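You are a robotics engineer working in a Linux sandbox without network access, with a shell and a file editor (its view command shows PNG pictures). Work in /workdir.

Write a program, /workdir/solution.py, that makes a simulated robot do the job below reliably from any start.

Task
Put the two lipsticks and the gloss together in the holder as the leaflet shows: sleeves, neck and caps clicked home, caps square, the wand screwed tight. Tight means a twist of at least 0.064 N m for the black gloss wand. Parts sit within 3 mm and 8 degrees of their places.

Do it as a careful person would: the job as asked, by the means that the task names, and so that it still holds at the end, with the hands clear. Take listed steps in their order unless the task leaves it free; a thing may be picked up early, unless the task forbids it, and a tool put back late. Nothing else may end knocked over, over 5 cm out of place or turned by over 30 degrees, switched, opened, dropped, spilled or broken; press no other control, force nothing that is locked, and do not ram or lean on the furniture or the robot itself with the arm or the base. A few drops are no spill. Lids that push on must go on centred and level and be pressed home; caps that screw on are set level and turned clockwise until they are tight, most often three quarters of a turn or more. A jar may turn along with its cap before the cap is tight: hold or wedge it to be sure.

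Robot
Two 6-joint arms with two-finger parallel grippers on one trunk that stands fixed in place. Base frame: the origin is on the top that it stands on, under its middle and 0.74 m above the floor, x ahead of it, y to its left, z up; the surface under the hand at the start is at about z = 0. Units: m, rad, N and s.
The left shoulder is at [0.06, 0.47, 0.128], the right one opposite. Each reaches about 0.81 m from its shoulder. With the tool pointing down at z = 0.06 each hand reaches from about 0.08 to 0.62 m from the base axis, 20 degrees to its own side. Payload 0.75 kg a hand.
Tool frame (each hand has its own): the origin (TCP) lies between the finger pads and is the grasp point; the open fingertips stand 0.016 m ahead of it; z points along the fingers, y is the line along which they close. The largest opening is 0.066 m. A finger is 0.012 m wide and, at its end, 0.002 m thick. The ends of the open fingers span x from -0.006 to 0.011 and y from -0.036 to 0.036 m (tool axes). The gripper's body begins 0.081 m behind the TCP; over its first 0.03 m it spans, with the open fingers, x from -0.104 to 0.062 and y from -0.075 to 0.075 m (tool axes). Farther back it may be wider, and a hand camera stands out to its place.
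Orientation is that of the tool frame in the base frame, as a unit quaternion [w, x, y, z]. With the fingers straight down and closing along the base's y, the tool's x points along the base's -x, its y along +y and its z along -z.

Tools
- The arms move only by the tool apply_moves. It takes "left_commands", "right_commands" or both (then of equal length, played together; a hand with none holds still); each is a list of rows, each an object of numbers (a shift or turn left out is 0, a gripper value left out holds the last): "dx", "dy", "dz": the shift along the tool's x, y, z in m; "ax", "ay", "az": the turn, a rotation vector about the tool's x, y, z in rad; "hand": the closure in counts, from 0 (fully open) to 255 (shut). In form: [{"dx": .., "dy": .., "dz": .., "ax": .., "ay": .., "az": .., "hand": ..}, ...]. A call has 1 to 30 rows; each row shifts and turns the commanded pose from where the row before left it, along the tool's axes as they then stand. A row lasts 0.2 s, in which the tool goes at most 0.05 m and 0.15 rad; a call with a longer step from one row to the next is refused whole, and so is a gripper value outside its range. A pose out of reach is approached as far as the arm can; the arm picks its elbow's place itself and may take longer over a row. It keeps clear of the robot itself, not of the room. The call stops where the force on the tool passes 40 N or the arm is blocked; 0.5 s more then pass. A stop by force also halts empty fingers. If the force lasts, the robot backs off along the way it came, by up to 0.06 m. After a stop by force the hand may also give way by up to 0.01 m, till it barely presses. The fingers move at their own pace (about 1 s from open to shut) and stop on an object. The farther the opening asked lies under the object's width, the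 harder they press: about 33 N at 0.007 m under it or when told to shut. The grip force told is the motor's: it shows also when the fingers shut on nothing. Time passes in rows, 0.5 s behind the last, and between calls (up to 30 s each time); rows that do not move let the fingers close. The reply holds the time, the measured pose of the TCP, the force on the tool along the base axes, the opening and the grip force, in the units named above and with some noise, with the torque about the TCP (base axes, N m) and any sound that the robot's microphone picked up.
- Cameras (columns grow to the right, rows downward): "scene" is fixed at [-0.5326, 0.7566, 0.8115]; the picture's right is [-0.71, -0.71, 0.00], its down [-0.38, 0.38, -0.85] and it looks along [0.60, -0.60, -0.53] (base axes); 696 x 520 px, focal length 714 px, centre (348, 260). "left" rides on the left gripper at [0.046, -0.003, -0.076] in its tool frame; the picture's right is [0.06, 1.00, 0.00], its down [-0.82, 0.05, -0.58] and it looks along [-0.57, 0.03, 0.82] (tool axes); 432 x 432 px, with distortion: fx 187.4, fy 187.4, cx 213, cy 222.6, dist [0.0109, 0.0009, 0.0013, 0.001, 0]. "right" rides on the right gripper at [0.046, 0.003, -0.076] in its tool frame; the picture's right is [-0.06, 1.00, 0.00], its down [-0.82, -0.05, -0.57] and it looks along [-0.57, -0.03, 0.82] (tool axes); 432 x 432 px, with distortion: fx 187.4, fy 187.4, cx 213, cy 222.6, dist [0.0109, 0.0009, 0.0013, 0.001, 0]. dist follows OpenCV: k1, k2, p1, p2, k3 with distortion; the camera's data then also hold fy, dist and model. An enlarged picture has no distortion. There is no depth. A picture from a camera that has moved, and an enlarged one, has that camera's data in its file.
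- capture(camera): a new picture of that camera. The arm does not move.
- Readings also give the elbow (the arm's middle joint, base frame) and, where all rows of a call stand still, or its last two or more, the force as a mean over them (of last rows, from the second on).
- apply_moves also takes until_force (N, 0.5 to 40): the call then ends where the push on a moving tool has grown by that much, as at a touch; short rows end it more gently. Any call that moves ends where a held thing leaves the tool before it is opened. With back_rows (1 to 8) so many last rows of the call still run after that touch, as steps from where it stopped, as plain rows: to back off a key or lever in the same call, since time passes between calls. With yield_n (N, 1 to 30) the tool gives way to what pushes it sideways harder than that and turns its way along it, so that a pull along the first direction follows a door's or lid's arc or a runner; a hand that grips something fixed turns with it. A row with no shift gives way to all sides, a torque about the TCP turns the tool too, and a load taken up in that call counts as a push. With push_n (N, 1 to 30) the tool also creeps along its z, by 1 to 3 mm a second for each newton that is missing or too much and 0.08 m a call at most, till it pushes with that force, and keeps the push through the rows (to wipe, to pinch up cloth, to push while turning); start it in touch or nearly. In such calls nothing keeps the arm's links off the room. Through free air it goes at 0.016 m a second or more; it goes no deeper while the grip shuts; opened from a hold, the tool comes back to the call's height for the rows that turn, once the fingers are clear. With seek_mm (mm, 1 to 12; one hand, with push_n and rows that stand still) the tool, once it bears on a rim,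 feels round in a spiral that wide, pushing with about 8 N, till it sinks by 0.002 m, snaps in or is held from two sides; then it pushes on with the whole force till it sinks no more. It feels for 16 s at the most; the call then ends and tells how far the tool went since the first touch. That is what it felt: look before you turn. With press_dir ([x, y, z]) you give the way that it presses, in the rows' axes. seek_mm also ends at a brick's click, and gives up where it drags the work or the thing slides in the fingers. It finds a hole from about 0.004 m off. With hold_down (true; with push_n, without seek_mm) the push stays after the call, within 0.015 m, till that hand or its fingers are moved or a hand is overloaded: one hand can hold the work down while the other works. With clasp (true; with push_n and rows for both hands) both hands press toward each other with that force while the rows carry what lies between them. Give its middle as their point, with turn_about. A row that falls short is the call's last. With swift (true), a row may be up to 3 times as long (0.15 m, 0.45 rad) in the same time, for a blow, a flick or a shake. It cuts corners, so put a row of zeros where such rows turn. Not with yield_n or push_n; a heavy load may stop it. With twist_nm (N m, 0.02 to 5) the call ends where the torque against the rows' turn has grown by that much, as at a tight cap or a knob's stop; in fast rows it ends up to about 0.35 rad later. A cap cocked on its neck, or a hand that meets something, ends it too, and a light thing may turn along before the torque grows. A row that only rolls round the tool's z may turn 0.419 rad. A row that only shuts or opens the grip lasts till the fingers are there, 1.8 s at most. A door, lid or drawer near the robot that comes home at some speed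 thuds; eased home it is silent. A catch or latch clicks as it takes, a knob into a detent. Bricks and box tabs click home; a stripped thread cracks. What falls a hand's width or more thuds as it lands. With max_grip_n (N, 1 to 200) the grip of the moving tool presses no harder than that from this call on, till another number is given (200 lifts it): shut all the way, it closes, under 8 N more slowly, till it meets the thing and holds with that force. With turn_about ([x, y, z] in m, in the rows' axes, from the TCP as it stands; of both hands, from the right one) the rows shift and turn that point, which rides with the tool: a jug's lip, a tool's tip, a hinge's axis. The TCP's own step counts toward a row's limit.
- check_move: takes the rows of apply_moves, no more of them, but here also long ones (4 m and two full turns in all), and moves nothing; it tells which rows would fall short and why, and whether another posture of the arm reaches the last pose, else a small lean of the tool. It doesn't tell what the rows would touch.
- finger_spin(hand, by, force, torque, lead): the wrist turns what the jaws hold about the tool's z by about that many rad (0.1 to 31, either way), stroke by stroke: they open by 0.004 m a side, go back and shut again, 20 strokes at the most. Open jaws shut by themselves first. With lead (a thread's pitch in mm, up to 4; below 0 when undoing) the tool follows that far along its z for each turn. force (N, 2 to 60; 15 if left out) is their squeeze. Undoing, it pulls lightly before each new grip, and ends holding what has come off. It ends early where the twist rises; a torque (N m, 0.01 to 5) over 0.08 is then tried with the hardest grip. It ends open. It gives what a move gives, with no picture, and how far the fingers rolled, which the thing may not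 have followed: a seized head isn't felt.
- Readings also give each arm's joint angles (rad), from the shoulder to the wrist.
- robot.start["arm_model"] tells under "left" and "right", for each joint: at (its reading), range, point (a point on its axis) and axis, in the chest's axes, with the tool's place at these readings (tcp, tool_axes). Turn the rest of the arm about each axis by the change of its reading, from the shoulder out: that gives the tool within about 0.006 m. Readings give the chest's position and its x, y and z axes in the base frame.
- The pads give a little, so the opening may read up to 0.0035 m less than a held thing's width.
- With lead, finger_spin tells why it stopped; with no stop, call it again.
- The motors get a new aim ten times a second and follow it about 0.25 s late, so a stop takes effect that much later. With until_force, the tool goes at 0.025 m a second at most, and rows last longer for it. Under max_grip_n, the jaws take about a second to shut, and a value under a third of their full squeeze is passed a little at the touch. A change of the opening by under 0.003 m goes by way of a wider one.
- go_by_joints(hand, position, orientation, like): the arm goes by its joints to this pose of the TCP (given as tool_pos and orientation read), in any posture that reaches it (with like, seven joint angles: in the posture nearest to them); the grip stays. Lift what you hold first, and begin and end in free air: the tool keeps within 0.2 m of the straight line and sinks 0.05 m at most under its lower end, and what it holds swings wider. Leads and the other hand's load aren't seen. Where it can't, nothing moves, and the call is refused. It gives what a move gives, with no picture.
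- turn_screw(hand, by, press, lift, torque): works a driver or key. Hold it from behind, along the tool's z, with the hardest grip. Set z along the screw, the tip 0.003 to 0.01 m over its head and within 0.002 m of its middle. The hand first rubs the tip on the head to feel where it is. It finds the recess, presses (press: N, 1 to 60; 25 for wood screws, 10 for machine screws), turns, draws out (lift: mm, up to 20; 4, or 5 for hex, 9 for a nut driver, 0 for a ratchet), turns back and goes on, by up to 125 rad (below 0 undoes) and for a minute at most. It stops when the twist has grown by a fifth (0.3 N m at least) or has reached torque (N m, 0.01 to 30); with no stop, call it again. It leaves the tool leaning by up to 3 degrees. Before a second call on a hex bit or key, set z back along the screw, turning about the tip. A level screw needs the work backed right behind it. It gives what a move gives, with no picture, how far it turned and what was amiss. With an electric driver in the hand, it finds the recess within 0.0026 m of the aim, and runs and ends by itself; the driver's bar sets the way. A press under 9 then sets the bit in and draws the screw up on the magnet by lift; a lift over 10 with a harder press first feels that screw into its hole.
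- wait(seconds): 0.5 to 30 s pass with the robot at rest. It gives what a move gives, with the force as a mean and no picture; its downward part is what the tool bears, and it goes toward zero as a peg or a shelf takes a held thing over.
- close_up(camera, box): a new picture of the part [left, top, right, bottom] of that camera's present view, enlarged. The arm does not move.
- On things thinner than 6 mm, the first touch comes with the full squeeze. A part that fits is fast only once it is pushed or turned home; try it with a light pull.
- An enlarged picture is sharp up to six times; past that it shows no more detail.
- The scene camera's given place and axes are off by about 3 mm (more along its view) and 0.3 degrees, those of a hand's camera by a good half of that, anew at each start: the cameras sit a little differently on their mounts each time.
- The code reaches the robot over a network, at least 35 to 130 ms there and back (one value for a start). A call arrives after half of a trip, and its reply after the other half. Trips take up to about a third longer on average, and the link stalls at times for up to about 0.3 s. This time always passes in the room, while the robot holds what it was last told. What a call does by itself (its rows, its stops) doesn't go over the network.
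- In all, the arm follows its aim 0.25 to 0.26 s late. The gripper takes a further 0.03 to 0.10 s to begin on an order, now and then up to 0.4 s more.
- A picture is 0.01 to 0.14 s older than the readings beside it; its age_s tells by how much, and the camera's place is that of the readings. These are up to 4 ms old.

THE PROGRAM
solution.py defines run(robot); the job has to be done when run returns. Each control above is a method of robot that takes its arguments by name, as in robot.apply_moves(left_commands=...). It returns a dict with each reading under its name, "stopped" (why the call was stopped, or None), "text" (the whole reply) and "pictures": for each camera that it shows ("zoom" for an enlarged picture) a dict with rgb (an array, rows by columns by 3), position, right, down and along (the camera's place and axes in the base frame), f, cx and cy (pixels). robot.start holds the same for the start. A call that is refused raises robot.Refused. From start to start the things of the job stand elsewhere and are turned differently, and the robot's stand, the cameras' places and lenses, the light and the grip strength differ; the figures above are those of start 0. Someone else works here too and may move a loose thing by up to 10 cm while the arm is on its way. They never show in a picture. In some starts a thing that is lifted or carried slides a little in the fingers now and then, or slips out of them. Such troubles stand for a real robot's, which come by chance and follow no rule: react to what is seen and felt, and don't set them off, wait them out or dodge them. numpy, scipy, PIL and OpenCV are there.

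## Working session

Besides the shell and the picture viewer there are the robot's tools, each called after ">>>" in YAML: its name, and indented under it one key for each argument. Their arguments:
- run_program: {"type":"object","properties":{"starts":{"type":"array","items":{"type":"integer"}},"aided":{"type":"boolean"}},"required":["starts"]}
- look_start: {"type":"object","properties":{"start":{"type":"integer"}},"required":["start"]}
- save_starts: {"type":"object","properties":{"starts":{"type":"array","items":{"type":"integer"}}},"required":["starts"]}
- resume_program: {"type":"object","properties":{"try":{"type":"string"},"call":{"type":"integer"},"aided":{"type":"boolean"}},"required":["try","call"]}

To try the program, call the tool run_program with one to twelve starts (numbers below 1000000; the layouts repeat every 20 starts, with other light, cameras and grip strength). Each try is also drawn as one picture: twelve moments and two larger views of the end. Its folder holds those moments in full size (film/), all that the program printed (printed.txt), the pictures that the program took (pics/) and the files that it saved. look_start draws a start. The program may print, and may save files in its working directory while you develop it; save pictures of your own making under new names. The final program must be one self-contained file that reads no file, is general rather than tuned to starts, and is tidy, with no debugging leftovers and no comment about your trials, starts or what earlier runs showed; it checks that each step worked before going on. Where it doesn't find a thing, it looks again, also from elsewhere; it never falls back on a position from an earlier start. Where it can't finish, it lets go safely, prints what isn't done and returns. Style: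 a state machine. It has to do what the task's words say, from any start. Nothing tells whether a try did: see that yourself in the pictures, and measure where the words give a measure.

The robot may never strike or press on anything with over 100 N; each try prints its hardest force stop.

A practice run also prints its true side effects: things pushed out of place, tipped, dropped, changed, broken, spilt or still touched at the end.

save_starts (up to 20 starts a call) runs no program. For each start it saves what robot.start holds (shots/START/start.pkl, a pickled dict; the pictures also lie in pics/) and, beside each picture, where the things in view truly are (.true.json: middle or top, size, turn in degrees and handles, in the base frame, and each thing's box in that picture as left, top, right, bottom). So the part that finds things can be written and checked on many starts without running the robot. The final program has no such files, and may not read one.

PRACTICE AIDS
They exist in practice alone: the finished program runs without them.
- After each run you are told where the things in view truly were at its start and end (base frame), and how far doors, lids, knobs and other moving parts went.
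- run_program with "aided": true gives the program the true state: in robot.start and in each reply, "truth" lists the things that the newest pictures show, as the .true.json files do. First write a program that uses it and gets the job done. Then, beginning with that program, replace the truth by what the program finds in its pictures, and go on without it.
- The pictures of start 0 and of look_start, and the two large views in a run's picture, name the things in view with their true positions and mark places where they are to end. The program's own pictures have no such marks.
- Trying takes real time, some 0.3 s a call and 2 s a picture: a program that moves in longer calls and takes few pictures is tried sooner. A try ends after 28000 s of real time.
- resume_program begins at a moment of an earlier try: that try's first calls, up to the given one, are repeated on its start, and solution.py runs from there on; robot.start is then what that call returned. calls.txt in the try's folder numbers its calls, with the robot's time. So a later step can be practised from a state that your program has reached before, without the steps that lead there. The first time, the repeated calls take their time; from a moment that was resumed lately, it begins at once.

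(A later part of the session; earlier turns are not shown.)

```bash
cd /workdir && cat src/g_finding.py
```

```text
# ---------------------------------------------------------------------------- finding parts

LEVELS = np.arange(5, 75, 6) * MM
LEAST_LIKENESS = {"plain": 0.1, "black": 0.2, "gold": 0.2, "petal": 0.25, "garnet": 0.25, "coral": 0.25}
SURE_MARGIN, FAIR_MARGIN = 30, 15  # by how much one way round must explain the views better than another
LEEWAY = 8 * MM  # how far from its last place a part is looked for
SPREAD = np.r_[[1.5 * MM] * 3, 3 * DEG, 3 * DEG, 6 * DEG]


def likeness(solid, colour, poses, views):
    """How well each pose explains the views' edges and colours, in mm of edge, and the length of edge seen."""
    total, length = np.zeros(len(poses)), np.zeros(len(poses))
    for view in views:
        seen = inverse(view.pose) @ poses
        points, tangents, weights, outer = solid.outline(-np.einsum("nij,ni->nj", seen[:, :3, :3], seen[:, :3, 3]))
        points, tangents = carry_each(seen, points), tangents @ seen[:, :3, :3].transpose(0, 2, 1)
        pixels, core = view.pixels(points), view.pixels(carry_each(seen, solid.core))
        x, y = np.moveaxis(unit(tangents[..., :2] - points[..., :2] / points[..., 2:] * tangents[..., 2:]), 2, 0)
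        grain = sample(view.grain, pixels)
        edge = grain[..., 0] * (y * y - x * x) - 2 * grain[..., 1] * x * y
        across = np.stack([-y, x], 2)
        across *= np.sign(dot(across, pixels - core.mean(1, keepdims=True)))[..., None]
        across *= 1.5 + 0.8 * MM * view.focal / np.maximum(points[..., 2:], 0.03)
        tint = view.tint(colour)
        border = sample(tint, pixels - across) - sample(tint, pixels + across)
        filling = sample(tint, core).mean(1, keepdims=True)
        weights = weights * view.shows(pixels) / MM
        total += (weights * (edge - 0.3 + outer * (0.4 * border + 0.5 * filling - 0.15))).sum(1)
        length += weights.sum(1)
    return total, length


def moved(solid, poses, steps):
    """The poses shifted, and turned about the solid's middle, along the base axes."""
    turns = Rotation.from_rotvec(steps[:, 3:]).as_matrix() @ poses[:, :3, :3]
    return pose(carry_each(poses, solid.middle[None])[:, 0] + steps[:, :3] - turns @ solid.middle, turns)


def climb(solid, colour, poses, views, spread, settle=None):
    """A random search for the likeliest pose near some poses: its likeness per mm of edge, and the pose."""
    random = np.random.default_rng(0)
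    for scale in (1, 1, 0.7, 0.5, 0.3, 0.2):
        best = poses[np.argsort(-likeness(solid, colour, poses, views)[0])[:8]]
        steps = random.normal(size=(120, 6)) * scale * spread
        steps[:len(best)] = 0
        poses = moved(solid, np.resize(best, (120, 4, 4)), steps)
        poses = settle(solid, poses) if settle else poses
    total, length = likeness(solid, colour, poses, views)
    k = total.argmax()
    return total[k] / (length[k] + 60), poses[k]


def fit(solid, T, views, doubts, start=None):
    """The pose near T whose edges lie on those in the views; the fit begins at start."""
    start = T if start is None else start
    step = np.r_[carry(start, solid.middle) - carry(T, solid.middle), turn_vector(start[:3, :3] @ T[:3, :3].T)]

    def place(x):
        return moved(solid, T[None], x[None])[0]

    step, _, _ = adjust(lambda poses, reach: [Match(view, solid, P, reach) for view, P in zip(views, poses)],
                        lambda x: [inverse(view.pose) @ place(x) for view in views],
                        step, about_zero(*doubts), (5, 4, 3), noise=1.5)
    return place(step)


def facing(views, point, count=8):
    """The views that show a point largest."""
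    showing = [view for view in views if view.shows(view.project(point), -20)] or views[:1]
    return sorted(showing, key=lambda view: np.linalg.norm(view.pose[:3, 3] - point) / view.focal)[:count]


def at_rest(solid, T):
    """The pose turned onto the nearest way of resting on a level face, and the angle that this takes."""
    up = T[2, :3]
    tilt = solid.rests[np.abs(solid.rests - np.arccos(np.clip(up[2], -1, 1))).argmin()]
    side = np.arctan2(up[1], up[0])
    side -= wrapped(side, np.pi / 2) * solid.square
    level = T[:3, :3] @ about_z(side) @ about_y(tilt) @ UP
    angle = angle_between(level, UP)
    return moved(solid, T[None], np.r_[0, 0, 0, angle * unit(np.cross(level, UP))][None])[0], angle


def reversals(solid, T):
    """The pose, and the others in which the solid fills about the same space."""
    turns = [np.eye(3), about_y(np.pi)]
    if solid.square and solid.length < 1.2 * solid.width:
        turns += [about_z(k * np.pi / 2) @ about_y(np.pi / 2) for k in range(4)]
    if solid.slant:
        turns = [R @ about_z(k * np.pi / 4) for R in turns for k in range(8)]
    return np.array([T @ pose(solid.middle - R @ solid.middle, R) for R in turns])


def levelled(scene, solid, T):
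    """A loose solid's pose, set level if it nearly is, and the doubts about it."""
    level, angle = at_rest(solid, T)
    if angle > 8 * DEG:
        return T, np.r_[[2 * MM] * 3, [4 * DEG] * 3]
    return scene.rested(solid, level[None])[0], np.r_[2 * MM, 2 * MM, 0.3 * MM, 0.5 * DEG, 0.5 * DEG, 6 * DEG]


def ways_round(scene, part, T, views):
    """A loose part's reversals, each fitted to the views, and how well each explains them."""
    T, doubts = levelled(scene, part.solid, T)
    options = np.array([fit(part.solid, option, views, doubts) for option in scene.rested(part.solid, reversals(part.solid, T))])
    scores = np.zeros(len(options))
    for view in views:
        own = np.array([fit(part.solid, option, [view], np.r_[[0.7 * MM] * 3, [DEG] * 3]) for option in options])
        scores += likeness(part.solid, part.colour, own, [view.reduced(T[:3, 3], 0.55 * MM)])[0]
    return options, scores


def place_part(scene, part, T, views):
    """Sets a loose part's pose from a rough one and the views of it, telling its ends apart where they allow."""
    options, scores = ways_round(scene, part, T, views)
    scores -= FAIR_MARGIN * (options[:, 2, 2] < -0.9)
    best = scores.argmax()
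    rivals = np.where(options[:, :3, 2] @ options[best, :3, 2] < 0.7, scores, -np.inf)
    part.pose, part.views = options[best], views
    part.rival = options[rivals.argmax()] if scores[best] - rivals.max() < SURE_MARGIN else None


def reversed_in(scene, part, view):
    """Whether a view plainly shows a loose part another way round; if so, its pose is set right."""
    options, scores = ways_round(scene, part, part.pose, [view])
    other = options[:, :3, 2] @ part.pose[:3, 2] < 0.7
    plain = scores[other].max() > scores[~other].max() + FAIR_MARGIN
    if plain:
        part.put(options[scores.argmax()])
    return plain


def in_socket(part, socket, views):
    """The likeness and the pose of a part that stands in a socket or on its mouth."""
    solid, spins = part.solid.above(part.sunk - MM), HEADINGS[::2] if part.solid.slant else [0]
    poses = np.array([socket @ pose(z * UP, about_z(spin)) for z in np.arange(-4 * MM, part.depth + MM, MM) for spin in spins])
    score, T = climb(solid, part.colour, poses, views, SPREAD * (0.4, 0.4, 0.4, 0.1, 0.1, 0.5))
    rise = T[2, 3] - socket[2, 3]
    upright = pose(socket[:3, 3] + rise * (rise > 6 * MM) * UP, about_z(np.arctan2(T[1, 0], T[0, 0])))
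    return score, fit(solid, upright, views, np.r_[0.8 * MM, 0.8 * MM, 1.5 * MM, DEG, DEG, 5 * DEG], T)


def refind(scene, part, views):
    """Corrects a part's pose by fresh views; false if they do not show it about there."""
    if part.socket is None:
        shifts = np.linspace(-0.75, 0.75, 7) * LEEWAY
        poses = np.array([shifted(part.pose, (x, y, 0)) for x in shifts for y in shifts])
        score, T = climb(part.solid, part.colour, poses, views, SPREAD, scene.rested)
        level, doubts = levelled(scene, part.solid, pose(T[:3, 3], between(part.pose, T, 0.5)[:3, :3]))
        T = fit(part.solid, level, views, doubts, T)
    else:
        score, T = in_socket(part, part.socket, views)
    shift = np.linalg.norm((carry(T, part.solid.middle) - part.middle)[:2])
    part.pose = T
    return score > LEAST_LIKENESS[part.colour] and shift < LEEWAY


def seen_hold(part, hold, tool, views):
    """The part's pose in the tool frame, as the hand's own view and one from the side show it."""
    views = [view.from_frame(tool) for view in views]
    doubts = np.r_[1.5 * MM, 0.2 * MM, 1.0 * MM, 0.5 * DEG, 3 * DEG, 0.5 * DEG]
    _, kept = climb(part.solid, part.colour, hold[None], views, np.r_[MM, 0, 1.5 * MM, 0, DEG, 0])
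    kept = fit(part.solid, hold, views, doubts, kept)
    tilts = np.outer(np.arange(-40, 41, 2) * DEG, (0, 1, 0))
    swung = np.array([pose(PAD, turn(tilt)) @ pose(-PAD) @ hold for tilt in tilts])
    _, slid = climb(part.solid, part.colour, swung, views, np.r_[2 * MM, 0, 3 * MM, 0, 2 * DEG, 0])
    slid = fit(part.solid, slid, views, doubts * (2, 1, 4, 1, 2, 1))
    scores, lengths = likeness(part.solid, part.colour, np.array([kept, slid]), views)
    return slid if scores[1] > scores[0] + 0.15 * lengths[0] else kept


def peaks(values, places, spacing, least, count):
    """The places of the highest local maxima."""
    top = (values == ndimage.maximum_filter(values, spacing)) & (values > least)
    return places[top][np.argsort(-values[top])[:count]]


class Search:
    """Looks for lost parts in a set of views, within a box on the table."""

    def __init__(self, scene, views, low, high, colours):
        self.scene, self.views = scene, views
        self.grid = np.stack(np.meshgrid(np.arange(low[0], high[0], CELL), np.arange(low[1], high[1], CELL), LEVELS,
                                         indexing="ij"), -1)
        free = (self.grid[..., 2] > scene.floor(self.grid) + 2 * MM) & (scene.leaflet_clearance(self.grid) > 0)
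        for part in scene.others():
            free &= part.solid.clearance(carry(inverse(part.pose), self.grid)) > 3 * MM
        self.volumes = {colour: free * volume for colour, volume in self.vote(sorted({"plain", *colours}))}

    def vote(self, colours):
        """Each colour with the share of the views that show it in each cell."""
        votes, voters = np.zeros((2, len(colours), *self.grid.shape[:3]), np.float32)
        for view in self.views:
            pixels = view.project(self.grid)
            shown = view.shows(pixels)
            for k, colour in enumerate(colours):
                fixed = self.scene.lookalikes(view, colour)
                view.tint(colour)[fixed > 0] = 0
                votes[k][shown] += sample(view.tint(colour), pixels[shown])
                voters[k][shown] += 1 - 0.75 * sample(fixed, pixels[shown])
        return zip(colours, votes / (voters + 0.5))

    def colour_spots(self, colour):
        """The places where a colour gathers, the likeliest first."""
        columns = ndimage.gaussian_filter(self.volumes[colour], (1, 1, 0.5)).max(2)
        return peaks(ndimage.white_tophat(columns, 13), self.grid[:, :, 0], 7, 0.12, 10)

    def ring_spots(self, solid):
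        """The places where a ring shows at the height of a standing solid's top."""
        low, high = self.grid[0, 0, 0], self.grid[-1, -1, 0]
        tops = np.stack(np.meshgrid(np.arange(low[0], high[0], MM), np.arange(low[1], high[1], MM), [0.0]), -1)[:, :, 0]
        tops[..., 2] = np.minimum(self.scene.floor(tops), BOARD_TOP) + solid.length
        votes, voters = 0, 0.5
        for view in self.views:
            pixels = view.project(tops)
            shown = view.shows(pixels)[..., None]
            votes, voters = votes + shown * grain_of(sample(view.image, pixels), 0.7), voters + shown
        x, y = np.meshgrid(np.arange(-10, 11), np.arange(-10, 11))
        band = np.exp(-(np.hypot(x, y) - solid.sections[-1, 2] / 2 / MM + 0.5) ** 2)
        rings = sum(cv2.filter2D((votes / voters)[..., k], -1, wave(2 * np.arctan2(y, x)) * band / band.sum())
                    for k, wave in enumerate((np.cos, np.sin)))
        return peaks(rings, tops, 15, 0.15, 5)

    def poses_over(self, part, spot):
        """Poses in which the part covers a spot and much of its colour, standing, leaning or lying."""
        solid, count = part.solid, 6000
        random = np.random.default_rng(0)
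        tilts = random.choice([0, 0, 0, 28, 68, 90, 90, 90, 90, 110, 180], count) * DEG
        turns = about_z(random.uniform(0, 2 * np.pi, count)) @ about_y(tilts)
        pins = solid.core[random.integers(len(solid.core), size=count)]
        places = spot - (turns @ pins[..., None])[..., 0] + random.normal(size=(count, 3)) * 2 * MM
        poses = self.scene.rested(solid, pose(places, turns))
        cells = (carry_each(poses, solid.core) - self.grid[0, 0, 0]) / (CELL, CELL, LEVELS[1] - LEVELS[0])
        filling = ndimage.map_coordinates(self.volumes[part.colour], np.moveaxis(cells, 2, 0), order=1).mean(1)
        return poses[np.argsort(-filling)[:400]]

    def candidates(self, part):
        """The poses that the part may have, each after its likeness."""
        starts = [self.poses_over(part, spot) for spot in self.colour_spots(part.colour)]
        if not part.solid.square:
            starts += [pose(top - part.solid.length * UP)[None] for top in self.ring_spots(part.solid)]
        return [climb(part.solid, part.colour, poses, facing(self.views, carry(poses[0], part.solid.middle)),
                      SPREAD, self.scene.rested) for poses in starts]

    def oddness(self, part, T):
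        """What to take off the likeness of a pose on a block or on clutter, which can mimic a part."""
        core = carry(T, part.solid.core)
        on_clutter = part.colour in COLOURLESS and self.scene.clutter_gap(core).mean() < 6 * MM
        return 0.2 * (self.scene.floor(core).mean() > 2 * BOARD_TOP) + 0.25 * on_clutter

    def map_clutter(self):
        """Notes the large things beside the board: the cloth and the robot's own feet."""
        large = ndimage.grey_opening(ndimage.median_filter(self.volumes["plain"][:, :, 0], 3), 9) > 0.35
        large[0, 0] = True
        gaps = ndimage.distance_transform_edt(~large) - ndimage.distance_transform_edt(large)
        self.scene.clutter = self.grid[0, 0, 0, :2], gaps * CELL

    def locate(self, parts):
        """Gives each of the parts the likeliest pose that no other part takes up; the first may be in its seat."""
        found = [(score - self.oddness(part, T), T, part, None) for part in parts for score, T in self.candidates(part)]
        for part in parts[:1]:
            seat = self.scene.seat(part)
            found.append((*in_socket(part, seat, facing(self.views, carry(seat, part.solid.middle))), part, seat))
        for score, T, part, socket in sorted(found, key=lambda candidate: -candidate[0]):
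            if part.pose is None and score > LEAST_LIKENESS[part.colour]:
                if socket is not None:
                    part.put(T, socket)
                elif self.scene.vacant(part, T):
                    place_part(self.scene, part, T, facing(self.views, carry(T, part.solid.middle), 6))
```

```bash
cd /workdir && cat src/h_planning.py; cat dev/trace.py
```

```text
# ---------------------------------------------------------------------------- planning

PAD = np.array([3.6, 0, 13]) * MM
GRIP_HEIGHTS = {CASE: (18, 15, 12), TUBE: (55, 45, 33, 20), SLEEVE: (41, 34, 24, 14), BULLET: (25.5, 22, 16, 10),
                CAP: (40, 36, 25, 14), NECK: (18.5, 10), WAND: (73, 71)}  # mm: from the top end, then from the side
END_TILTS = np.arange(-30, 31, 10) * DEG
SIDE_TILTS = np.outer((1, -1), (35, 45, 55, 65, 75, 90, 105, 115, 125, 135, 145)).ravel() * DEG
HEADINGS = np.arange(0, 360, 15) * DEG
FINGER_GAPS = {6 * MM: 0, 3 * MM: 0.5}  # room beside a part, and what speaks against it
DETOUR = 4  # the cost of putting a part down on the way
HOVER = 18 * MM
TRAVEL_LEVEL = 90 * MM
SCREW_GRIP = np.array([0, 0, 90]) * MM  # where the TCP is on the wand
BODY_SLABS = [  # two opposite corners of each, in mm
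    ((-30, -75, -68), (33, 75, -68)), ((-30, -75, -95), (33, 75, -95)), ((33, -22, -68), (62, 22, -84)),
    ((-45, -24, -100), (-103, 24, -93)), ((-112, -24, -110), (-95, 24, -150)), ((62, -22, -111), (30, 22, -140)),
    ((-32, -32, -170), (32, 32, -170)), ((-32, -32, -220), (32, 32, -220))]


def outline_points(corners, step):
    """Points along a closed polygon, at most that far apart."""
    return np.vstack([np.linspace(a, b, int(np.linalg.norm(b - a) / step) + 1, endpoint=False)
                      for a, b in zip(corners, np.roll(corners, 1, 0))])


def hand_points(opening, step=9 * MM):
    """Points all over the hand, in the tool frame."""
    finger = np.vstack([outline_points(finger_section(back, opening), step * (1 + back / 60))
                        for back in (0, 5, 11, 19, 29, 42, 58, 74)])
    body = [outline_points(np.array([a, (a[0], b[1], a[2]), b, (b[0], a[1], b[2])]) * MM, 2 * step) for a, b in BODY_SLABS]
    return np.vstack([finger, finger * (1, -1, 1), *body])


HAND_HULL = hand_points(20 * MM, step=1)


def hand_bodies(arm):
    """The corners of an arm's two fingers and of its gripper's body."""
    finger = np.vstack([finger_section(back, arm.opening) for back in (0, 52, 74)])
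    return [carry(arm.tool, points) for points in (finger, finger * (1, -1, 1), HAND_HULL[HAND_HULL[:, 2] < -60 * MM])]


def hold_at(height, tilt, shift=0.0):
    """A part's pose in the tool frame when the pads have it at that height on its axis."""
    R = tool_axes(0, tilt)
    return inverse(pose((shift, 0, height) - R @ PAD, R))


def holds(solid):
    """The ways to hold a solid, each after what speaks against it."""
    end, *sides = np.array(GRIP_HEIGHTS[solid]) * MM
    found = [(0.0, hold_at(end, tilt)) for tilt in END_TILTS]
    bites = {5 * MM: 0.2, (-2 if solid.square else 2.5) * MM: 1.0}
    for (k, height), tilt, bite in itertools.product(enumerate(sides), SIDE_TILTS, bites):
        centred = 3 * MM * abs(np.sin(tilt)) + 5 * MM * abs(np.cos(tilt))
        found.append((0.2 * k + bites[bite], hold_at(height, tilt, np.sign(tilt) * (bite - centred))))
    return found


def held_width(solid, hold):
    height = carry(inverse(hold), PAD)[2]
    bottoms, tops, widths = solid.sections.T
    return widths[(bottoms < height + 2.5 * MM) & (tops > height - 2.5 * MM)].max(initial=widths.min())


def unspun(hold):
    """The hold with the part turned about its axis till its y lies along the tool's."""
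    return hold @ pose(R=about_z(np.arctan2(-hold[1, 0], hold[1, 1])))


def spun_like(solid, T, model):
    """The pose turned about the solid's axis toward the model, as far as the solid's symmetry allows."""
    M = T[:3, :3].T @ model[:3, :3]
    spin = np.arctan2(M[1, 0] - M[0, 1], M[0, 0] + M[1, 1])
    return T @ pose(R=about_z(spin - solid.square * wrapped(spin, np.pi / 2)))


def squared(solid, hold):
    """The hold once the pads have centred the part and laid it flat between them."""
    pinch = carry(inverse(hold), PAD)[2] * UP
    axis = unit(hold[:3, 2] * (1, 0, 1))
    flat = pose(R=np.stack([np.cross((0, 1, 0), axis), (0, 1, 0), axis], 1))
    R = spun_like(solid, flat, hold)[:3, :3]
    return pose(carry(hold, pinch) * (1, 0, 1) - R @ pinch, R)


def backed_off(tools, rise):
    """Poses that much higher, reached without moving along the line on which the fingers close."""
    way = UP - tools[..., 2:3, 1] * tools[..., :3, 1]
    return pose(tools[..., :3, 3] + np.asarray(rise)[..., None] * way / np.maximum(way[..., 2:], 0.3), tools[..., :3, :3])


def strain(arm, tools):
    """What each pose asks of the arm; infinite beyond its joints' ranges, under the table and by the other arm."""
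    q = arm.linkage.joints(tools)
    room = np.minimum(q - JOINT_LOW, JOINT_HIGH - q)
    cost = (np.clip(1 - room / 0.3, 0, None) ** 2).sum(1) + 0.4 * q[:, 3] ** 2 + 0.03 * q[:, 5] ** 2
    cost += sum(DETOUR * np.exp(-((q - failed) ** 2).sum(1) / 0.3) for failed in arm.failures)
    lowest = (tools[:, 2, :3] @ HAND_HULL.T).min(1) + tools[:, 2, 3]
    across = -arm.side * (tools[:, 1, 3:] - tools[:, 1, 2:3] * (0, HAND_LENGTH))
    return np.where((room.min(1) > 0.08) & (lowest > 0) & (across.max(1) < 0.2), cost, np.inf)


@dataclass
class Move:
    """A pose at which a hand closes, opens or looks."""
    cost: float = np.inf
    arm: Arm = None
    tool: np.ndarray = None
    opening: float = FULL_OPENING
    rise: float = 0.0  # how far above it the hand arrives

    @property
    def hover(self):
        return backed_off(self.tool, self.rise)


class Choice:
    """Poses that would serve one purpose, with what they cost before the things around them are counted."""

    def __init__(self, arm, tools, costs, opening, rises=0.0):
        self.arm, self.tools, self.opening = arm, tools, opening
        self.rises = np.broadcast_to(rises, len(tools))
        self.costs = costs + strain(arm, tools)
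        usable = np.isfinite(self.costs)
        self.costs[usable] += 0.5 * strain(arm, backed_off(tools[usable], self.rises[usable]))
        self.least = self.costs.min()

    def best(self, scene, limit=np.inf, skip=None):
        points = hand_points(self.opening)
        wanted = np.clip(4.8 * MM - 0.11 * points[:, 2], 0, 12 * MM)
        order, move = np.argsort(self.costs), Move()
        for batch in np.array_split(order, len(order) // 24 + 1):
            batch = batch[self.costs[batch] < min(limit, move.cost)]
            if not len(batch):
                break
            room = np.min([scene.clearance(carry_each(backed_off(self.tools[batch], rise), points), skip) / wanted
                           for rise in (0, HOVER)], (0, 2))
            costs = np.where(room > 0.15, self.costs[batch] + 4 * np.clip(1 - room, 0, None) ** 2, np.inf)
            if costs.min() < move.cost:
                k = batch[costs.argmin()]
                move = Move(costs.min(), self.arm, self.tools[k], self.opening, self.rises[k])
        return move


def cheapest(moves):
    return min(moves, key=lambda move: move.cost, default=Move())


class Planner:
    """Finds how one part gets nearer to its seat: straight in, or stood up or laid down on a free spot first."""

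    def __init__(self, scene, arms, part):
        self.scene, self.arms, self.part = scene, arms, part
        self.yaws = np.arange(0, 360, 90 if part.solid.square else 10) * DEG
        self.seats = scene.seat(part) @ pose(R=about_z(self.yaws))
        self.stops, self.stop_costs = self.stopovers()

    def free_spots(self):
        """The roomiest level place in each patch of the work area, and its room."""
        x, y = np.meshgrid(np.arange(-20, 12) * 0.01, np.arange(-36, 36) * 0.01, indexing="ij")
        places = carry(self.scene.calibration.board, np.stack([x, y, 0 * x], -1))
        places = places.reshape(4, 8, 8, 9, 3).transpose(0, 2, 1, 3, 4).reshape(32, 72, 3)
        places[..., 2] = self.scene.floor(places)
        reach = self.part.solid.length / 2 + 8 * MM
        level = np.ptp(self.scene.floor(places[:, :, None] + reach * compass(8)), axis=2) < MM
        room = level * self.scene.clearance(places + 12 * MM * UP, self.part, floor=False)
        best = np.arange(32), room.argmax(1)
        roomy = room[best] > reach + 10 * MM
        return places[best][roomy], room[best][roomy]

    def stopovers(self):
        """The poses in which the part can be left on the way, and what the rest of the way then costs."""
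        solid = self.part.solid
        spots, room = self.free_spots()
        drawbacks = 2 * (25 * MM / room) ** 2 + (np.linalg.norm(spots - self.seats[0, :3, 3], axis=1) / 0.3) ** 2
        end = hold_at(GRIP_HEIGHTS[solid][0] * MM, 0)
        stops, costs = [], []
        for tilt in (0, 90 * DEG, -90 * DEG)[solid is WAND:]:
            turns = np.tile(about_z(HEADINGS) @ about_y(tilt), (len(spots), 1, 1))
            poses = self.scene.rested(solid, pose(np.repeat(spots, len(HEADINGS), 0) - turns @ solid.middle, turns))
            if tilt:
                grips = [pose(R=about_z(yaw)) @ inverse(hold_at(GRIP_HEIGHTS[solid][1] * MM, lean * DEG))
                         for yaw in (0, np.pi) for lean in (55, -35)]
                onward = DETOUR + np.min([strain(arm, poses @ grip) for arm in self.arms for grip in grips], 0).clip(0, DETOUR)
            else:
                onward = np.min([Choice(arm, self.seats @ inverse(end), 0, 0, self.seat_rise).least
                                 + strain(arm, backed_off(poses @ pose(R=about_z(yaw)) @ inverse(end), 2 * HOVER))
                                 for arm in self.arms for yaw in np.arange(4) * np.pi / 2], 0).clip(0, 1.5 * DETOUR)
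            stops.append(poses)
            costs.append(DETOUR + onward + np.repeat(drawbacks, len(HEADINGS)))
        return np.vstack(stops), np.concatenate(costs)

    @property
    def seat_rise(self):
        return self.part.depth + HOVER * 2 / 3

    def placings(self, arm, hold):
        """The choice of seating a part that is held so, and that of putting it down."""
        opening = held_width(self.part.solid, hold) + 8 * MM
        grip = inverse(unspun(hold))
        lean = np.arccos(np.clip(-hold[2, 2], -1, 1))
        spare = carry(grip, finger_section(0, 0))[:, 2].min() - self.part.sunk
        cost = (lean / (20 * DEG)) ** 2 if spare > (MM if self.part.solid in CLICKING else -3.5 * MM) else np.inf
        tools = self.seats @ grip
        hidden = tools[:, 1, 0] ** 2  # the waiting hand looks along y, and should see a swing between the pads
        return (Choice(arm, tools, cost + 0.4 * hidden, opening, self.seat_rise),
                Choice(arm, self.stops @ grip, self.stop_costs, opening, HOVER))

    def pickings(self, arm, hold, cost):
        """The choices of closing on the part where it lies so as to hold it so."""
        solid = self.part.solid
        top = self.part.hull[:, 2].max()
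        for (gap, tightness), skew in itertools.product(FINGER_GAPS.items(), (0, 12, 24) if solid.square else (0,)):
            yaws = np.r_[self.yaws + skew * DEG, self.yaws - skew * DEG] if skew else self.yaws
            tools = self.part.pose @ pose(R=about_z(yaws)) @ inverse(hold)
            opening = held_width(solid, hold) * (np.cos(skew * DEG) + np.sin(skew * DEG)) + 2 * gap
            tips = carry_each(tools, np.vstack([finger_section(0, opening) * (1, side, 1) for side in (1, -1)]))
            costs = cost + tightness + (skew / 12) ** 2 + 4 * tools[:, 2, 1] ** 2
            yield Choice(arm, tools, costs, opening, top + HOVER - tips[..., 2].min(1))

    def pick(self):
        """The grasp that begins the cheapest way on."""
        options = []
        for arm, (cost, hold) in itertools.product(self.arms, holds(self.part.solid)):
            pickings = [choice for choice in self.pickings(arm, hold, cost) if np.isfinite(choice.least)]
            if pickings:
                placings = self.placings(arm, hold)
                options.append((min(c.least for c in pickings), min(c.least for c in placings), pickings, placings))
        best, lowest = Move(), np.inf
        for pick_bound, place_bound, pickings, placings in sorted(options, key=lambda option: option[0] + option[1]):
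            if pick_bound + place_bound >= lowest:
                break
            move = cheapest(choice.best(self.scene, lowest - place_bound) for choice in pickings)
            if move.cost + place_bound < lowest:
                onward = cheapest(choice.best(self.scene, lowest - move.cost, self.part) for choice in placings)
                if move.cost + onward.cost < lowest:
                    best, lowest = move, move.cost + onward.cost
        return best

    def place(self, arm, hold, reluctance):
        """Where to take a part that is held so, and whether that is its seat."""
        seating, stop = (choice.best(self.scene, skip=self.part) for choice in self.placings(arm, hold))
        seating.cost += reluctance
        return cheapest((seating, stop)), seating.cost < stop.cost


def screwing_grasp(scene, arms, part):
    """A grasp from straight above, with the wrist's axis on the seat's and room for the wrist to roll."""
    tools = pose(carry(scene.seat(part), SCREW_GRIP), tool_axes(HEADINGS))
    return cheapest(Choice(arm, tools, (arm.linkage.sense * arm.linkage.joints(tools)[:, 5] + 0.6) ** 2,
                           part.solid.width + 8 * MM, 2 * HOVER).best(scene) for arm in arms)


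def viewpoint(scene, arms, part, side):
    """A pose from which a hand's camera sees a part from near and from about that side."""
    heading, tilt, reach = (a.ravel() for a in np.meshgrid(HEADINGS, np.arange(-40, 61, 10) * DEG, (0.12, 0.15, 0.19)))
    turns = tool_axes(heading, tilt)
    sight = -turns[:, :, 2]
    rays = part.middle + sight[:, None] * np.arange(0.015, 0.12, 0.005)[:, None]
    costs = (np.arccos(np.clip(sight @ side, -1, 1)) / (25 * DEG)) ** 2 + reach / 0.04
    costs += 4 * (scene.clearance(rays, part).min(1) < 3 * MM)
    return cheapest(Choice(arm, pose(part.middle + reach[:, None] * sight - turns @ arm.mount[:3, 3], turns),
                           costs, arm.opening).best(scene) for arm in arms)


def stretch(scene, arm, start, end, points):
    """Joint readings from start to end, raised at the shoulder till the points pass clear; and the least room."""
    raising = np.array([0, -1.0, 0, 0, 0, 0])
    lifts = np.arange(0, 0.7, 0.035)
    straight = np.linspace(start, end, int(np.abs((end - start) * (3, 3, 2, 1, 1, 0.7)).max() / 0.15) + 2)
    tools = arm.linkage.tool(straight[:, None] + lifts[:, None] * raising + arm.offsets)
    swept = carry_each(tools.reshape(-1, 4, 4), points)
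    room = np.minimum(scene.clearance(swept) - 15 * MM, swept[..., 2] - TRAVEL_LEVEL).min(1).reshape(len(straight), -1)
    needed = ndimage.maximum_filter1d(np.minimum(room, 0).argmax(1), 3)
    needed = np.minimum(np.maximum.accumulate(needed), np.maximum.accumulate(needed[::-1])[::-1])
    return straight + lifts[needed, None] * raising, room[np.arange(len(straight)), needed].min()


def route(scene, arm, goal, load=()):
    """Joint readings that take the hand and its load up, across and down to a pose."""
    points = np.vstack([hand_points(arm.opening, 30 * MM), np.reshape(load, (-1, 3))])
    end, ready = arm.joints(goal), arm.joints(pose((0.27, 0.4 * arm.linkage.shoulder[1], 0.16), tool_axes(0)))
    across, room = stretch(scene, arm, arm.q, end, points)
    if room < -8 * MM:
        legs, rooms = zip(stretch(scene, arm, arm.q, ready, points), stretch(scene, arm, ready, end, points))
        across = np.vstack(legs) if min(rooms) > room else across
    return [*arm.eased([arm.q, across[0]]), *arm.eased(across), *arm.eased([across[-1], end])]


# ---- dev harness
import pickle, time, traceback, sys
np.set_printoptions(precision=1, suppress=True, linewidth=220)
CALL_LIMIT, TIME_LIMIT = 900, 1400
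class Abort(Exception): pass
class Tap:
    def __init__(s, robot):
        s.robot, s.start, s.Refused, s.calls, s.truth, s.fresh = robot, robot.start, robot.Refused, [], {}, set()
        s.note(robot.start); s.t = 0
    def note(s, r):
        if r.get("truth"):
            s.fresh = {t["name"] for t in r["truth"]}
            for t in r["truth"]: s.truth[t["name"]] = t
    def __getattr__(s, name):
        def call(**kw):
            if len(s.calls) > CALL_LIMIT or s.t > TIME_LIMIT: raise Abort()
            try: r = getattr(s.robot, name)(**kw)
            except s.Refused as e:
                s.calls.append((name, kw, str(e))); log("   REFUSED", name, e); raise
            s.note(r); s.t = r.get("time_s", s.t)
            s.calls.append((name, kw, dict(r, pictures={k: dict(p, rgb=None) for k, p in (r.get("pictures") or {}).items()})))
            if r.get("stopped") or r.get("heard"): log("   #%d" % len(s.calls), name, "stopped:", r.get("stopped"), "heard:", r.get("heard"))
            return r
        return call
LOGF = []
def log(*a):
    if not LOGF: LOGF.append(open("trace.txt", "w"))
    print(*a, file=LOGF[0], flush=True)
def truth_of(job, part):
    tap = job.robot
    ts = [t for n, t in tap.truth.items() if all(w in n for w in part.name.split())]
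    b = tap.truth.get("green work board")
    if not ts or not b: return None
    M = job.calibration.board @ inverse(flat_pose(*b["centre"][:2], (b["yaw"] + 90) * DEG))
    return dict(ts[0], centre=carry(M, ts[0]["centre"]), fresh=ts[0]["name"] in tap.fresh)
def versus(job, part, T):
    if T is None: s = "NONE"
    else:
        c = carry(T, part.solid.length / 2 * UP); s = f"{c / MM} tilt {np.arccos(np.clip(T[2, 2], -1, 1)) / DEG:.0f}"
    t = truth_of(job, part)
    if t:
        s += f" | true tilt {t['tilt']}" + ("" if t["fresh"] else " (old)")
        if T is None: s += f" at {t['centre'] / MM}"
        else:
            d = (c - t["centre"]) / MM; s += f" err {d}" + (" <<<" if np.linalg.norm(d) > 2.5 and t["fresh"] else "")
            if part.solid.square and t["tilt"] < 10: s += f" yaw err {wrapped(np.arctan2(T[1, 0], T[0, 0]) - t['yaw'] * DEG, np.pi / 2) / DEG:.0f} true {wrapped(t['yaw'], 90)}"
    return s
def descr(m):
    if m is None or m.arm is None: return "NO MOVE"
    R = m.tool[:3, :3]; hd = np.arctan2(-R[0, 1], R[1, 1]); tilt = np.arcsin(np.clip(R[:, 2] @ about_z(hd)[:, 0], -1, 1))
    return f"{m.arm.name} c{m.cost:.1f} pad {carry(m.tool, PAD) / MM} hd {hd / DEG:.0f} tilt {tilt / DEG:.0f} roll {np.arcsin(R[2, 1]) / DEG:.0f} op {m.opening / MM:.0f}"
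def hdiff(a, b): return f"d{(a[:3, 3] - b[:3, 3]) / MM} r{turn_vector(a[:3, :3] @ b[:3, :3].T) / DEG}"
JOB = []; LAST = {}; MARGIN = {}
def reply(): return [c[2] for c in JOB[0].robot.calls[-5:] if isinstance(c[2], dict) and "left_ft_force" in c[2]][-1]
def brief(job):
    out = []
    for n in ("gloss wand", "wiper neck"):
        p = [p for p in job.scene.parts if p.name == n][0]; t = truth_of(job, p)
        if t: out.append(f"{n[-4:]} {(t['centre'] - carry(job.scene.seat(p), p.solid.length / 2 * UP)) / MM} t{t['tilt']} y{t['yaw']}"); LAST[n] = t["yaw"]
    return " ".join(out) + (" diff %d" % ((LAST["gloss wand"] - LAST["wiper neck"]) % 360) if len(out) == 2 and None not in (LAST["gloss wand"], LAST["wiper neck"]) else "")
SNAPS = []
def snapshot(job, state):
    cal, m = job.calibration, job.move
    return dict(call=len(job.robot.calls), state=state, x=cal.x.copy(), P=cal.covariance.copy(), greens={k: [np.median(g, 0)] * 50 if g else [] for k, g in cal.greens.items()},
                leaflet=job.scene.leaflet, clutter=job.scene.clutter, parts={p.name: (p.pose, p.rival, p.socket) for p in job.scene.parts}, todo=[p.name for p in job.todo],
                arms={a.name: (a.q.copy(), a.aim.copy(), a.trim.copy(), a.opening, list(a.failures)) for a in job.arms}, arm=job.arm.name,
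                move=(m.cost, m.arm and m.arm.name, None if m.tool is None else m.tool.copy(), m.opening, m.rise), sounds=list(job.sounds), board=job.robot.truth.get("green work board"),
                plain={k: v for k, v in vars(job).items() if v is None or isinstance(v, (int, float, np.ndarray))}, visits={k.__name__: v for k, v in job.visits.items()})
def restore(job, S):
    cal = job.calibration; cal.x, cal.covariance, cal.greens = S["x"], S["P"], S["greens"]; job.scene.leaflet, job.scene.clutter = S["leaflet"], (S["clutter"][0], S["clutter"][1].astype(float))
    for p in job.scene.parts: p.pose, p.rival, p.socket = S["parts"][p.name]
    job.todo = [p for p in job.scene.parts if p.name in S["todo"]]; arms = {a.name: a for a in job.arms}
    for a in job.arms: a.q, a.aim, a.trim, a.opening, a.failures = S["arms"][a.name]
    job.arm = arms[S["arm"]]; job.move = Move(S["move"][0], arms.get(S["move"][1]), *S["move"][2:]); job.sounds[:] = S["sounds"]; vars(job).update(S["plain"])
    if S["board"]: job.robot.truth["green work board"] = S["board"]
    return getattr(job, S["state"])
BLOB = None
def wrap_state(name):
    f = getattr(Job, name)
    def g(job):
        part = job.todo[0] if job.todo else None; t0 = time.process_time(); old = job.hold
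        log(f"[{len(job.robot.calls)} t{job.robot.t:.0f}] {name} {part.name if part else ''}")
        SNAPS.append(snapshot(job, name))
        nxt = f(job)
        if name == "survey":
            for p in job.todo: log("    ", p.name, versus(job, p, p.pose), "margin %.0f" % MARGIN.get(p.name, 0), "rival" * (p.rival is not None), "socket" * (p.socket is not None))
            log("     leaflet", (inverse(job.calibration.board) @ job.scene.leaflet)[:3, 3] / MM, "board", job.calibration.x[:6] * 1000, "cpu %.0f" % (time.process_time() - t0))
        if name == "choose" and nxt == job.approach: log("     pick", descr(job.move), "cpu %.0f" % (time.process_time() - t0))
        if name == "inspect": log("    ", versus(job, part, part.pose), "margin %.0f" % MARGIN.get(part.name, 0))
        if name == "grasp": log("     width %.1f" % (job.arm.opening / MM))
        if name == "bring" and job.hold is not None:
            log("     to", descr(job.move), "| hold", hdiff(job.hold, old))
            log("     held", versus(job, part, job.arm.tool @ job.hold))
        if name in ("check", "screw") and part.solid is WAND: log("     thread", brief(job))
        return nxt
    g.__name__ = name
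    setattr(Job, name, g)
for _n in "orient survey choose inspect approach grasp bring set_down insert feed press lift_off check screw advance withdraw recover finish".split():
    if hasattr(Job, _n): wrap_state(_n)
DUMPS = []
def pack(v): return dict(png=cv2.imencode(".png", v.rgb)[1], focal=v.focal, centre=v.centre, pose=v.pose.copy(), cast=v.cast, hidden=cv2.imencode(".png", v.hidden)[1], agreement=getattr(v, "agreement", None))
def dump(kind, part, views, **more):
    job = JOB[0]
    DUMPS.append(dict(kind=kind, call=len(job.robot.calls), name=part.name, views=[pack(v) for v in views], truth=truth_of(job, part), x=job.calibration.x.copy(), arm=job.arm.name, opening=job.arm.opening,
                      others={p.name: p.pose for p in job.scene.others(part)}, state=sys._getframe(2).f_code.co_name, **more))
_climb = climb
def climb(*a):
    r = _climb(*a); LAST["score"] = r[0]; return r
_ways = ways_round
def ways_round(scene, part, T, views):
    o, sc = _ways(scene, part, T, views); b = sc.argmax(); same = o[:, :3, 2] @ T[:3, 2] >= 0.7
    MARGIN[part.name] = sc[b] - sc[o[:, :3, 2] @ o[b, :3, 2] < 0.7].max()
    if sys._getframe(1).f_code.co_name == "reversed_in": log("     this way by %.0f" % (sc[same].max() - sc[~same].max()))
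    return o, sc
_refind = refind
def refind(scene, part, views):
    dump("refind", part, views, pose=part.pose, socket=part.socket)
    before = part.middle; ok = _refind(scene, part, views)
    log("     refind", ok, "score %.2f" % LAST["score"], "shift", (part.middle - before) / MM, versus(JOB[0], part, part.pose), "agree", *[np.round(np.array(v.agreement) * 100).astype(int) for v in views])
    return ok
_seen_hold = seen_hold
def seen_hold(part, hold, tool, views):
    dump("hold", part, views, hold=hold, tool=tool)
    return _seen_hold(part, hold, tool, views)
_feel = Arm.feel_for_hole
def feel(arm, way):
    job = JOB[0]; t = job.robot.t; _feel(arm, way)
    log("     seek %+d %.0f s" % (way[2], job.robot.t - t), (arm.tool @ job.hold - job.move.tool @ job.hold)[:3, 3] / MM, [l for l in reply()["text"].split("\n") if not l.startswith(("left_", "right_", "chest", "time_s", "stopped")) and ":" in l and "truth" not in l][:4])
Arm.feel_for_hole = feel
_follow = Arm.follow
def follow(arm, path, learn=True):
    _follow(arm, path, learn)
    caller = sys._getframe(1); who = caller.f_code.co_name
    if who == "lower":
        job = JOB[0]; goal = job.move.tool
        log("         level %.1f" % (caller.f_locals["level"] / MM), (arm.tool @ job.hold - goal @ job.hold)[:3, 3] / MM, reply()[arm.name + "_ft_force"])
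    elif who == "draw_out":
        log("         out %.1f" % (caller.f_locals["level"] / MM), (arm.tool - caller.f_locals["start"])[:3, 3] / MM, reply()[arm.name + "_ft_force"])
    elif who in ("settle", "move", "travel"):
        goal = caller.f_locals["goal"]
        log("       ", who, len(path), (carry(arm.tool, PAD) - carry(goal, PAD)) / MM, turn_vector(arm.tool[:3, :3] @ goal[:3, :3].T) / DEG)
Arm.follow = follow
_press = Arm.press
def press(arm, point, force):
    _press(arm, point, force); job = JOB[0]
    log("         press", (arm.tool @ job.hold - job.move.tool @ job.hold)[:3, 3] / MM, reply()[arm.name + "_ft_force"])
Arm.press = press
_stroke = Job.stroke
def stroke(job, **limit):
    r = _stroke(job, **limit); log("       stroke", job.strokes, limit, r, (job.arm.tool - job.move.tool)[:3, 3] / MM)
    return r
Job.stroke = stroke
def run(robot):
    tap = Tap(robot)
    if BLOB:
        import base64, zlib
        B = pickle.loads(zlib.decompress(base64.b64decode(BLOB))); tap.start = B["start"]
    job = Job(tap); JOB.append(job)
    if BLOB: job.orient = lambda: restore(job, B["snap"])
    try: job.run()
    except Abort:
        log("ABORT"); print("abort")
    except Exception:
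        log(traceback.format_exc()); print(traceback.format_exc()[-700:])
    for p in job.scene.parts:
        t = truth_of(job, p)
        if t: log("END", p.name, (t["centre"] - carry(job.scene.seat(p), p.solid.length / 2 * UP)) / MM, t["tilt"], t["yaw"])
    log("calls", len(tap.calls), "cpu", time.process_time())
    pickle.dump(DUMPS, open("dumps.pkl", "wb")); pickle.dump(SNAPS, open("snaps.pkl", "wb"))
    if type(robot).__name__ != "Replay": pickle.dump(dict(start=robot.start, calls=tap.calls), open("calls.pkl", "wb"))
```

```bash
cd /workdir && cat dev/ed.py && cat dev/ex27.py && ls dev runs | head -150
```

```text
def edit(p,*pairs):
    p='/workdir/'+(p if '/' in p else 'src/'+p); s=open(p).read()
    for a,b in pairs:
        assert s.count(a)==1,(p,a,s.count(a)); s=s.replace(a,b)
    open(p,'w').write(s)
def between(p,a,b,new):
    p='/workdir/'+(p if '/' in p else 'src/'+p); s=open(p).read()
    i=s.index(a); j=s.index(b,i); open(p,'w').write(s[:i]+new+s[j:])

def screw(job):
    global SCREWING_SQUEEZE
    SCREWING_SQUEEZE = SQ
    job.move = screwing_grasp(job.scene, job.arms, job.part); job.use(job.move.arm, job.move.opening); job.travel(job.move.hover); job.look(job.part.hull)
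    base = job.move.tool = job.move.tool @ pose((0, 0, DEEP * MM)); job.reach_down(); arm = job.arm
    def yaws(): return [job.robot.truth[k]["yaw"] for k in ("black gloss wand", "white wiper neck")]
    def one(tag):
        a = yaws(); arm.settle(job.move.tool, 0.5 * MM, PAD); e = inverse(base) @ arm.tool
        job.stroke(); b = yaws(); r = [c[2] for c in job.robot.calls[-3:]][0]; t = [t for t in r["truth"] if "wand" in t["name"]][0]
        print(tag, e[:3, 3] / MM, "wand %d neck %d diff %d" % ((a[0] - b[0]) % 360, (a[1] - b[1] + 20) % 360 - 20, (b[0] - b[1]) % 360), "w %.1f g %.0f t%d" % (r[arm.name + "_width"] / MM, r[arm.name + "_grip_force"], t["tilt"]), job.sounds)
    for k in range(9): job.stroke()
    for k in range(4): one("run")
    for d in (1.5, 2.5, 3.5):
        for off in ((-d, 0), (0, d), (0, -d), (d, 0)):
            job.move.tool = base @ pose(np.r_[off, 0] * MM); one(str(off))
            if job.sounds: return
Job.screw = screw
SQ, DEEP = 26, 0
dev:
an1.py
an2.py
an3.py
an4.py
an5.py
base0.py
base17.py
blob.py
calls.py
data.py
dumps.py
ed.py
env.sh
ex1.py
ex10.py
ex11.py
ex12.py
ex13.py
ex2.py
ex20.py
ex21.py
ex22.py
ex23.py
ex24.py
ex25.py
ex26.py
ex27.py
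ex3.py
ex4.py
ex5.py
ex6.py
ex7.py
ex8.py
ex9.py
ins.py
j1.py
j2.py
j3.py
j4.py
j5.py
j6.py
lib.py
mkthaw.py
notes.py
plot.py
rect.py
sheet.py
src_v1
src_v2
strokes.py
t1.py
t10.py
t11.py
t12.py
t13.py
t14.py
t15.py
t16.py
t17.py
t18.py
t19.py
t2.py
t20.py
t21.py
t22.py
t23.py
t24.py
t25.py
t26.py
t27.py
t3.py
t4.py
t5.py
t6.py
t7.py
t8.py
t9.py
thaw.py
trace.py
vis0.py
xbase.py

runs:
002_start0
003_start0
003_start15
004_start1
004_start6
005_start2
005_start28
005_start9
006_start9
007_start9
008_start9
009_start9
010_start9
011_start9
012_start9
013_start9
014_start9
015_start9
016_start9
017_start9
018_start100
018_start115
019_start200
019_start201
019_start203
019_start204
019_start205
019_start206
019_start207
019_start212
019_start214
019_start215
020_start202
020_start208
020_start209
020_start210
020_start211
020_start213
020_start216
020_start217
020_start218
020_start219
021_start201
022_start9
023_start9
024_start200
024_start202
025_start200
025_start202
025_start205
025_start213
026_start220
026_start221
026_start222
026_start223
026_start226
026_start227
026_start232
026_start236
027_start222
028_start222
029_start222
030_start222
031_start222
032_start222
033_start222
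```

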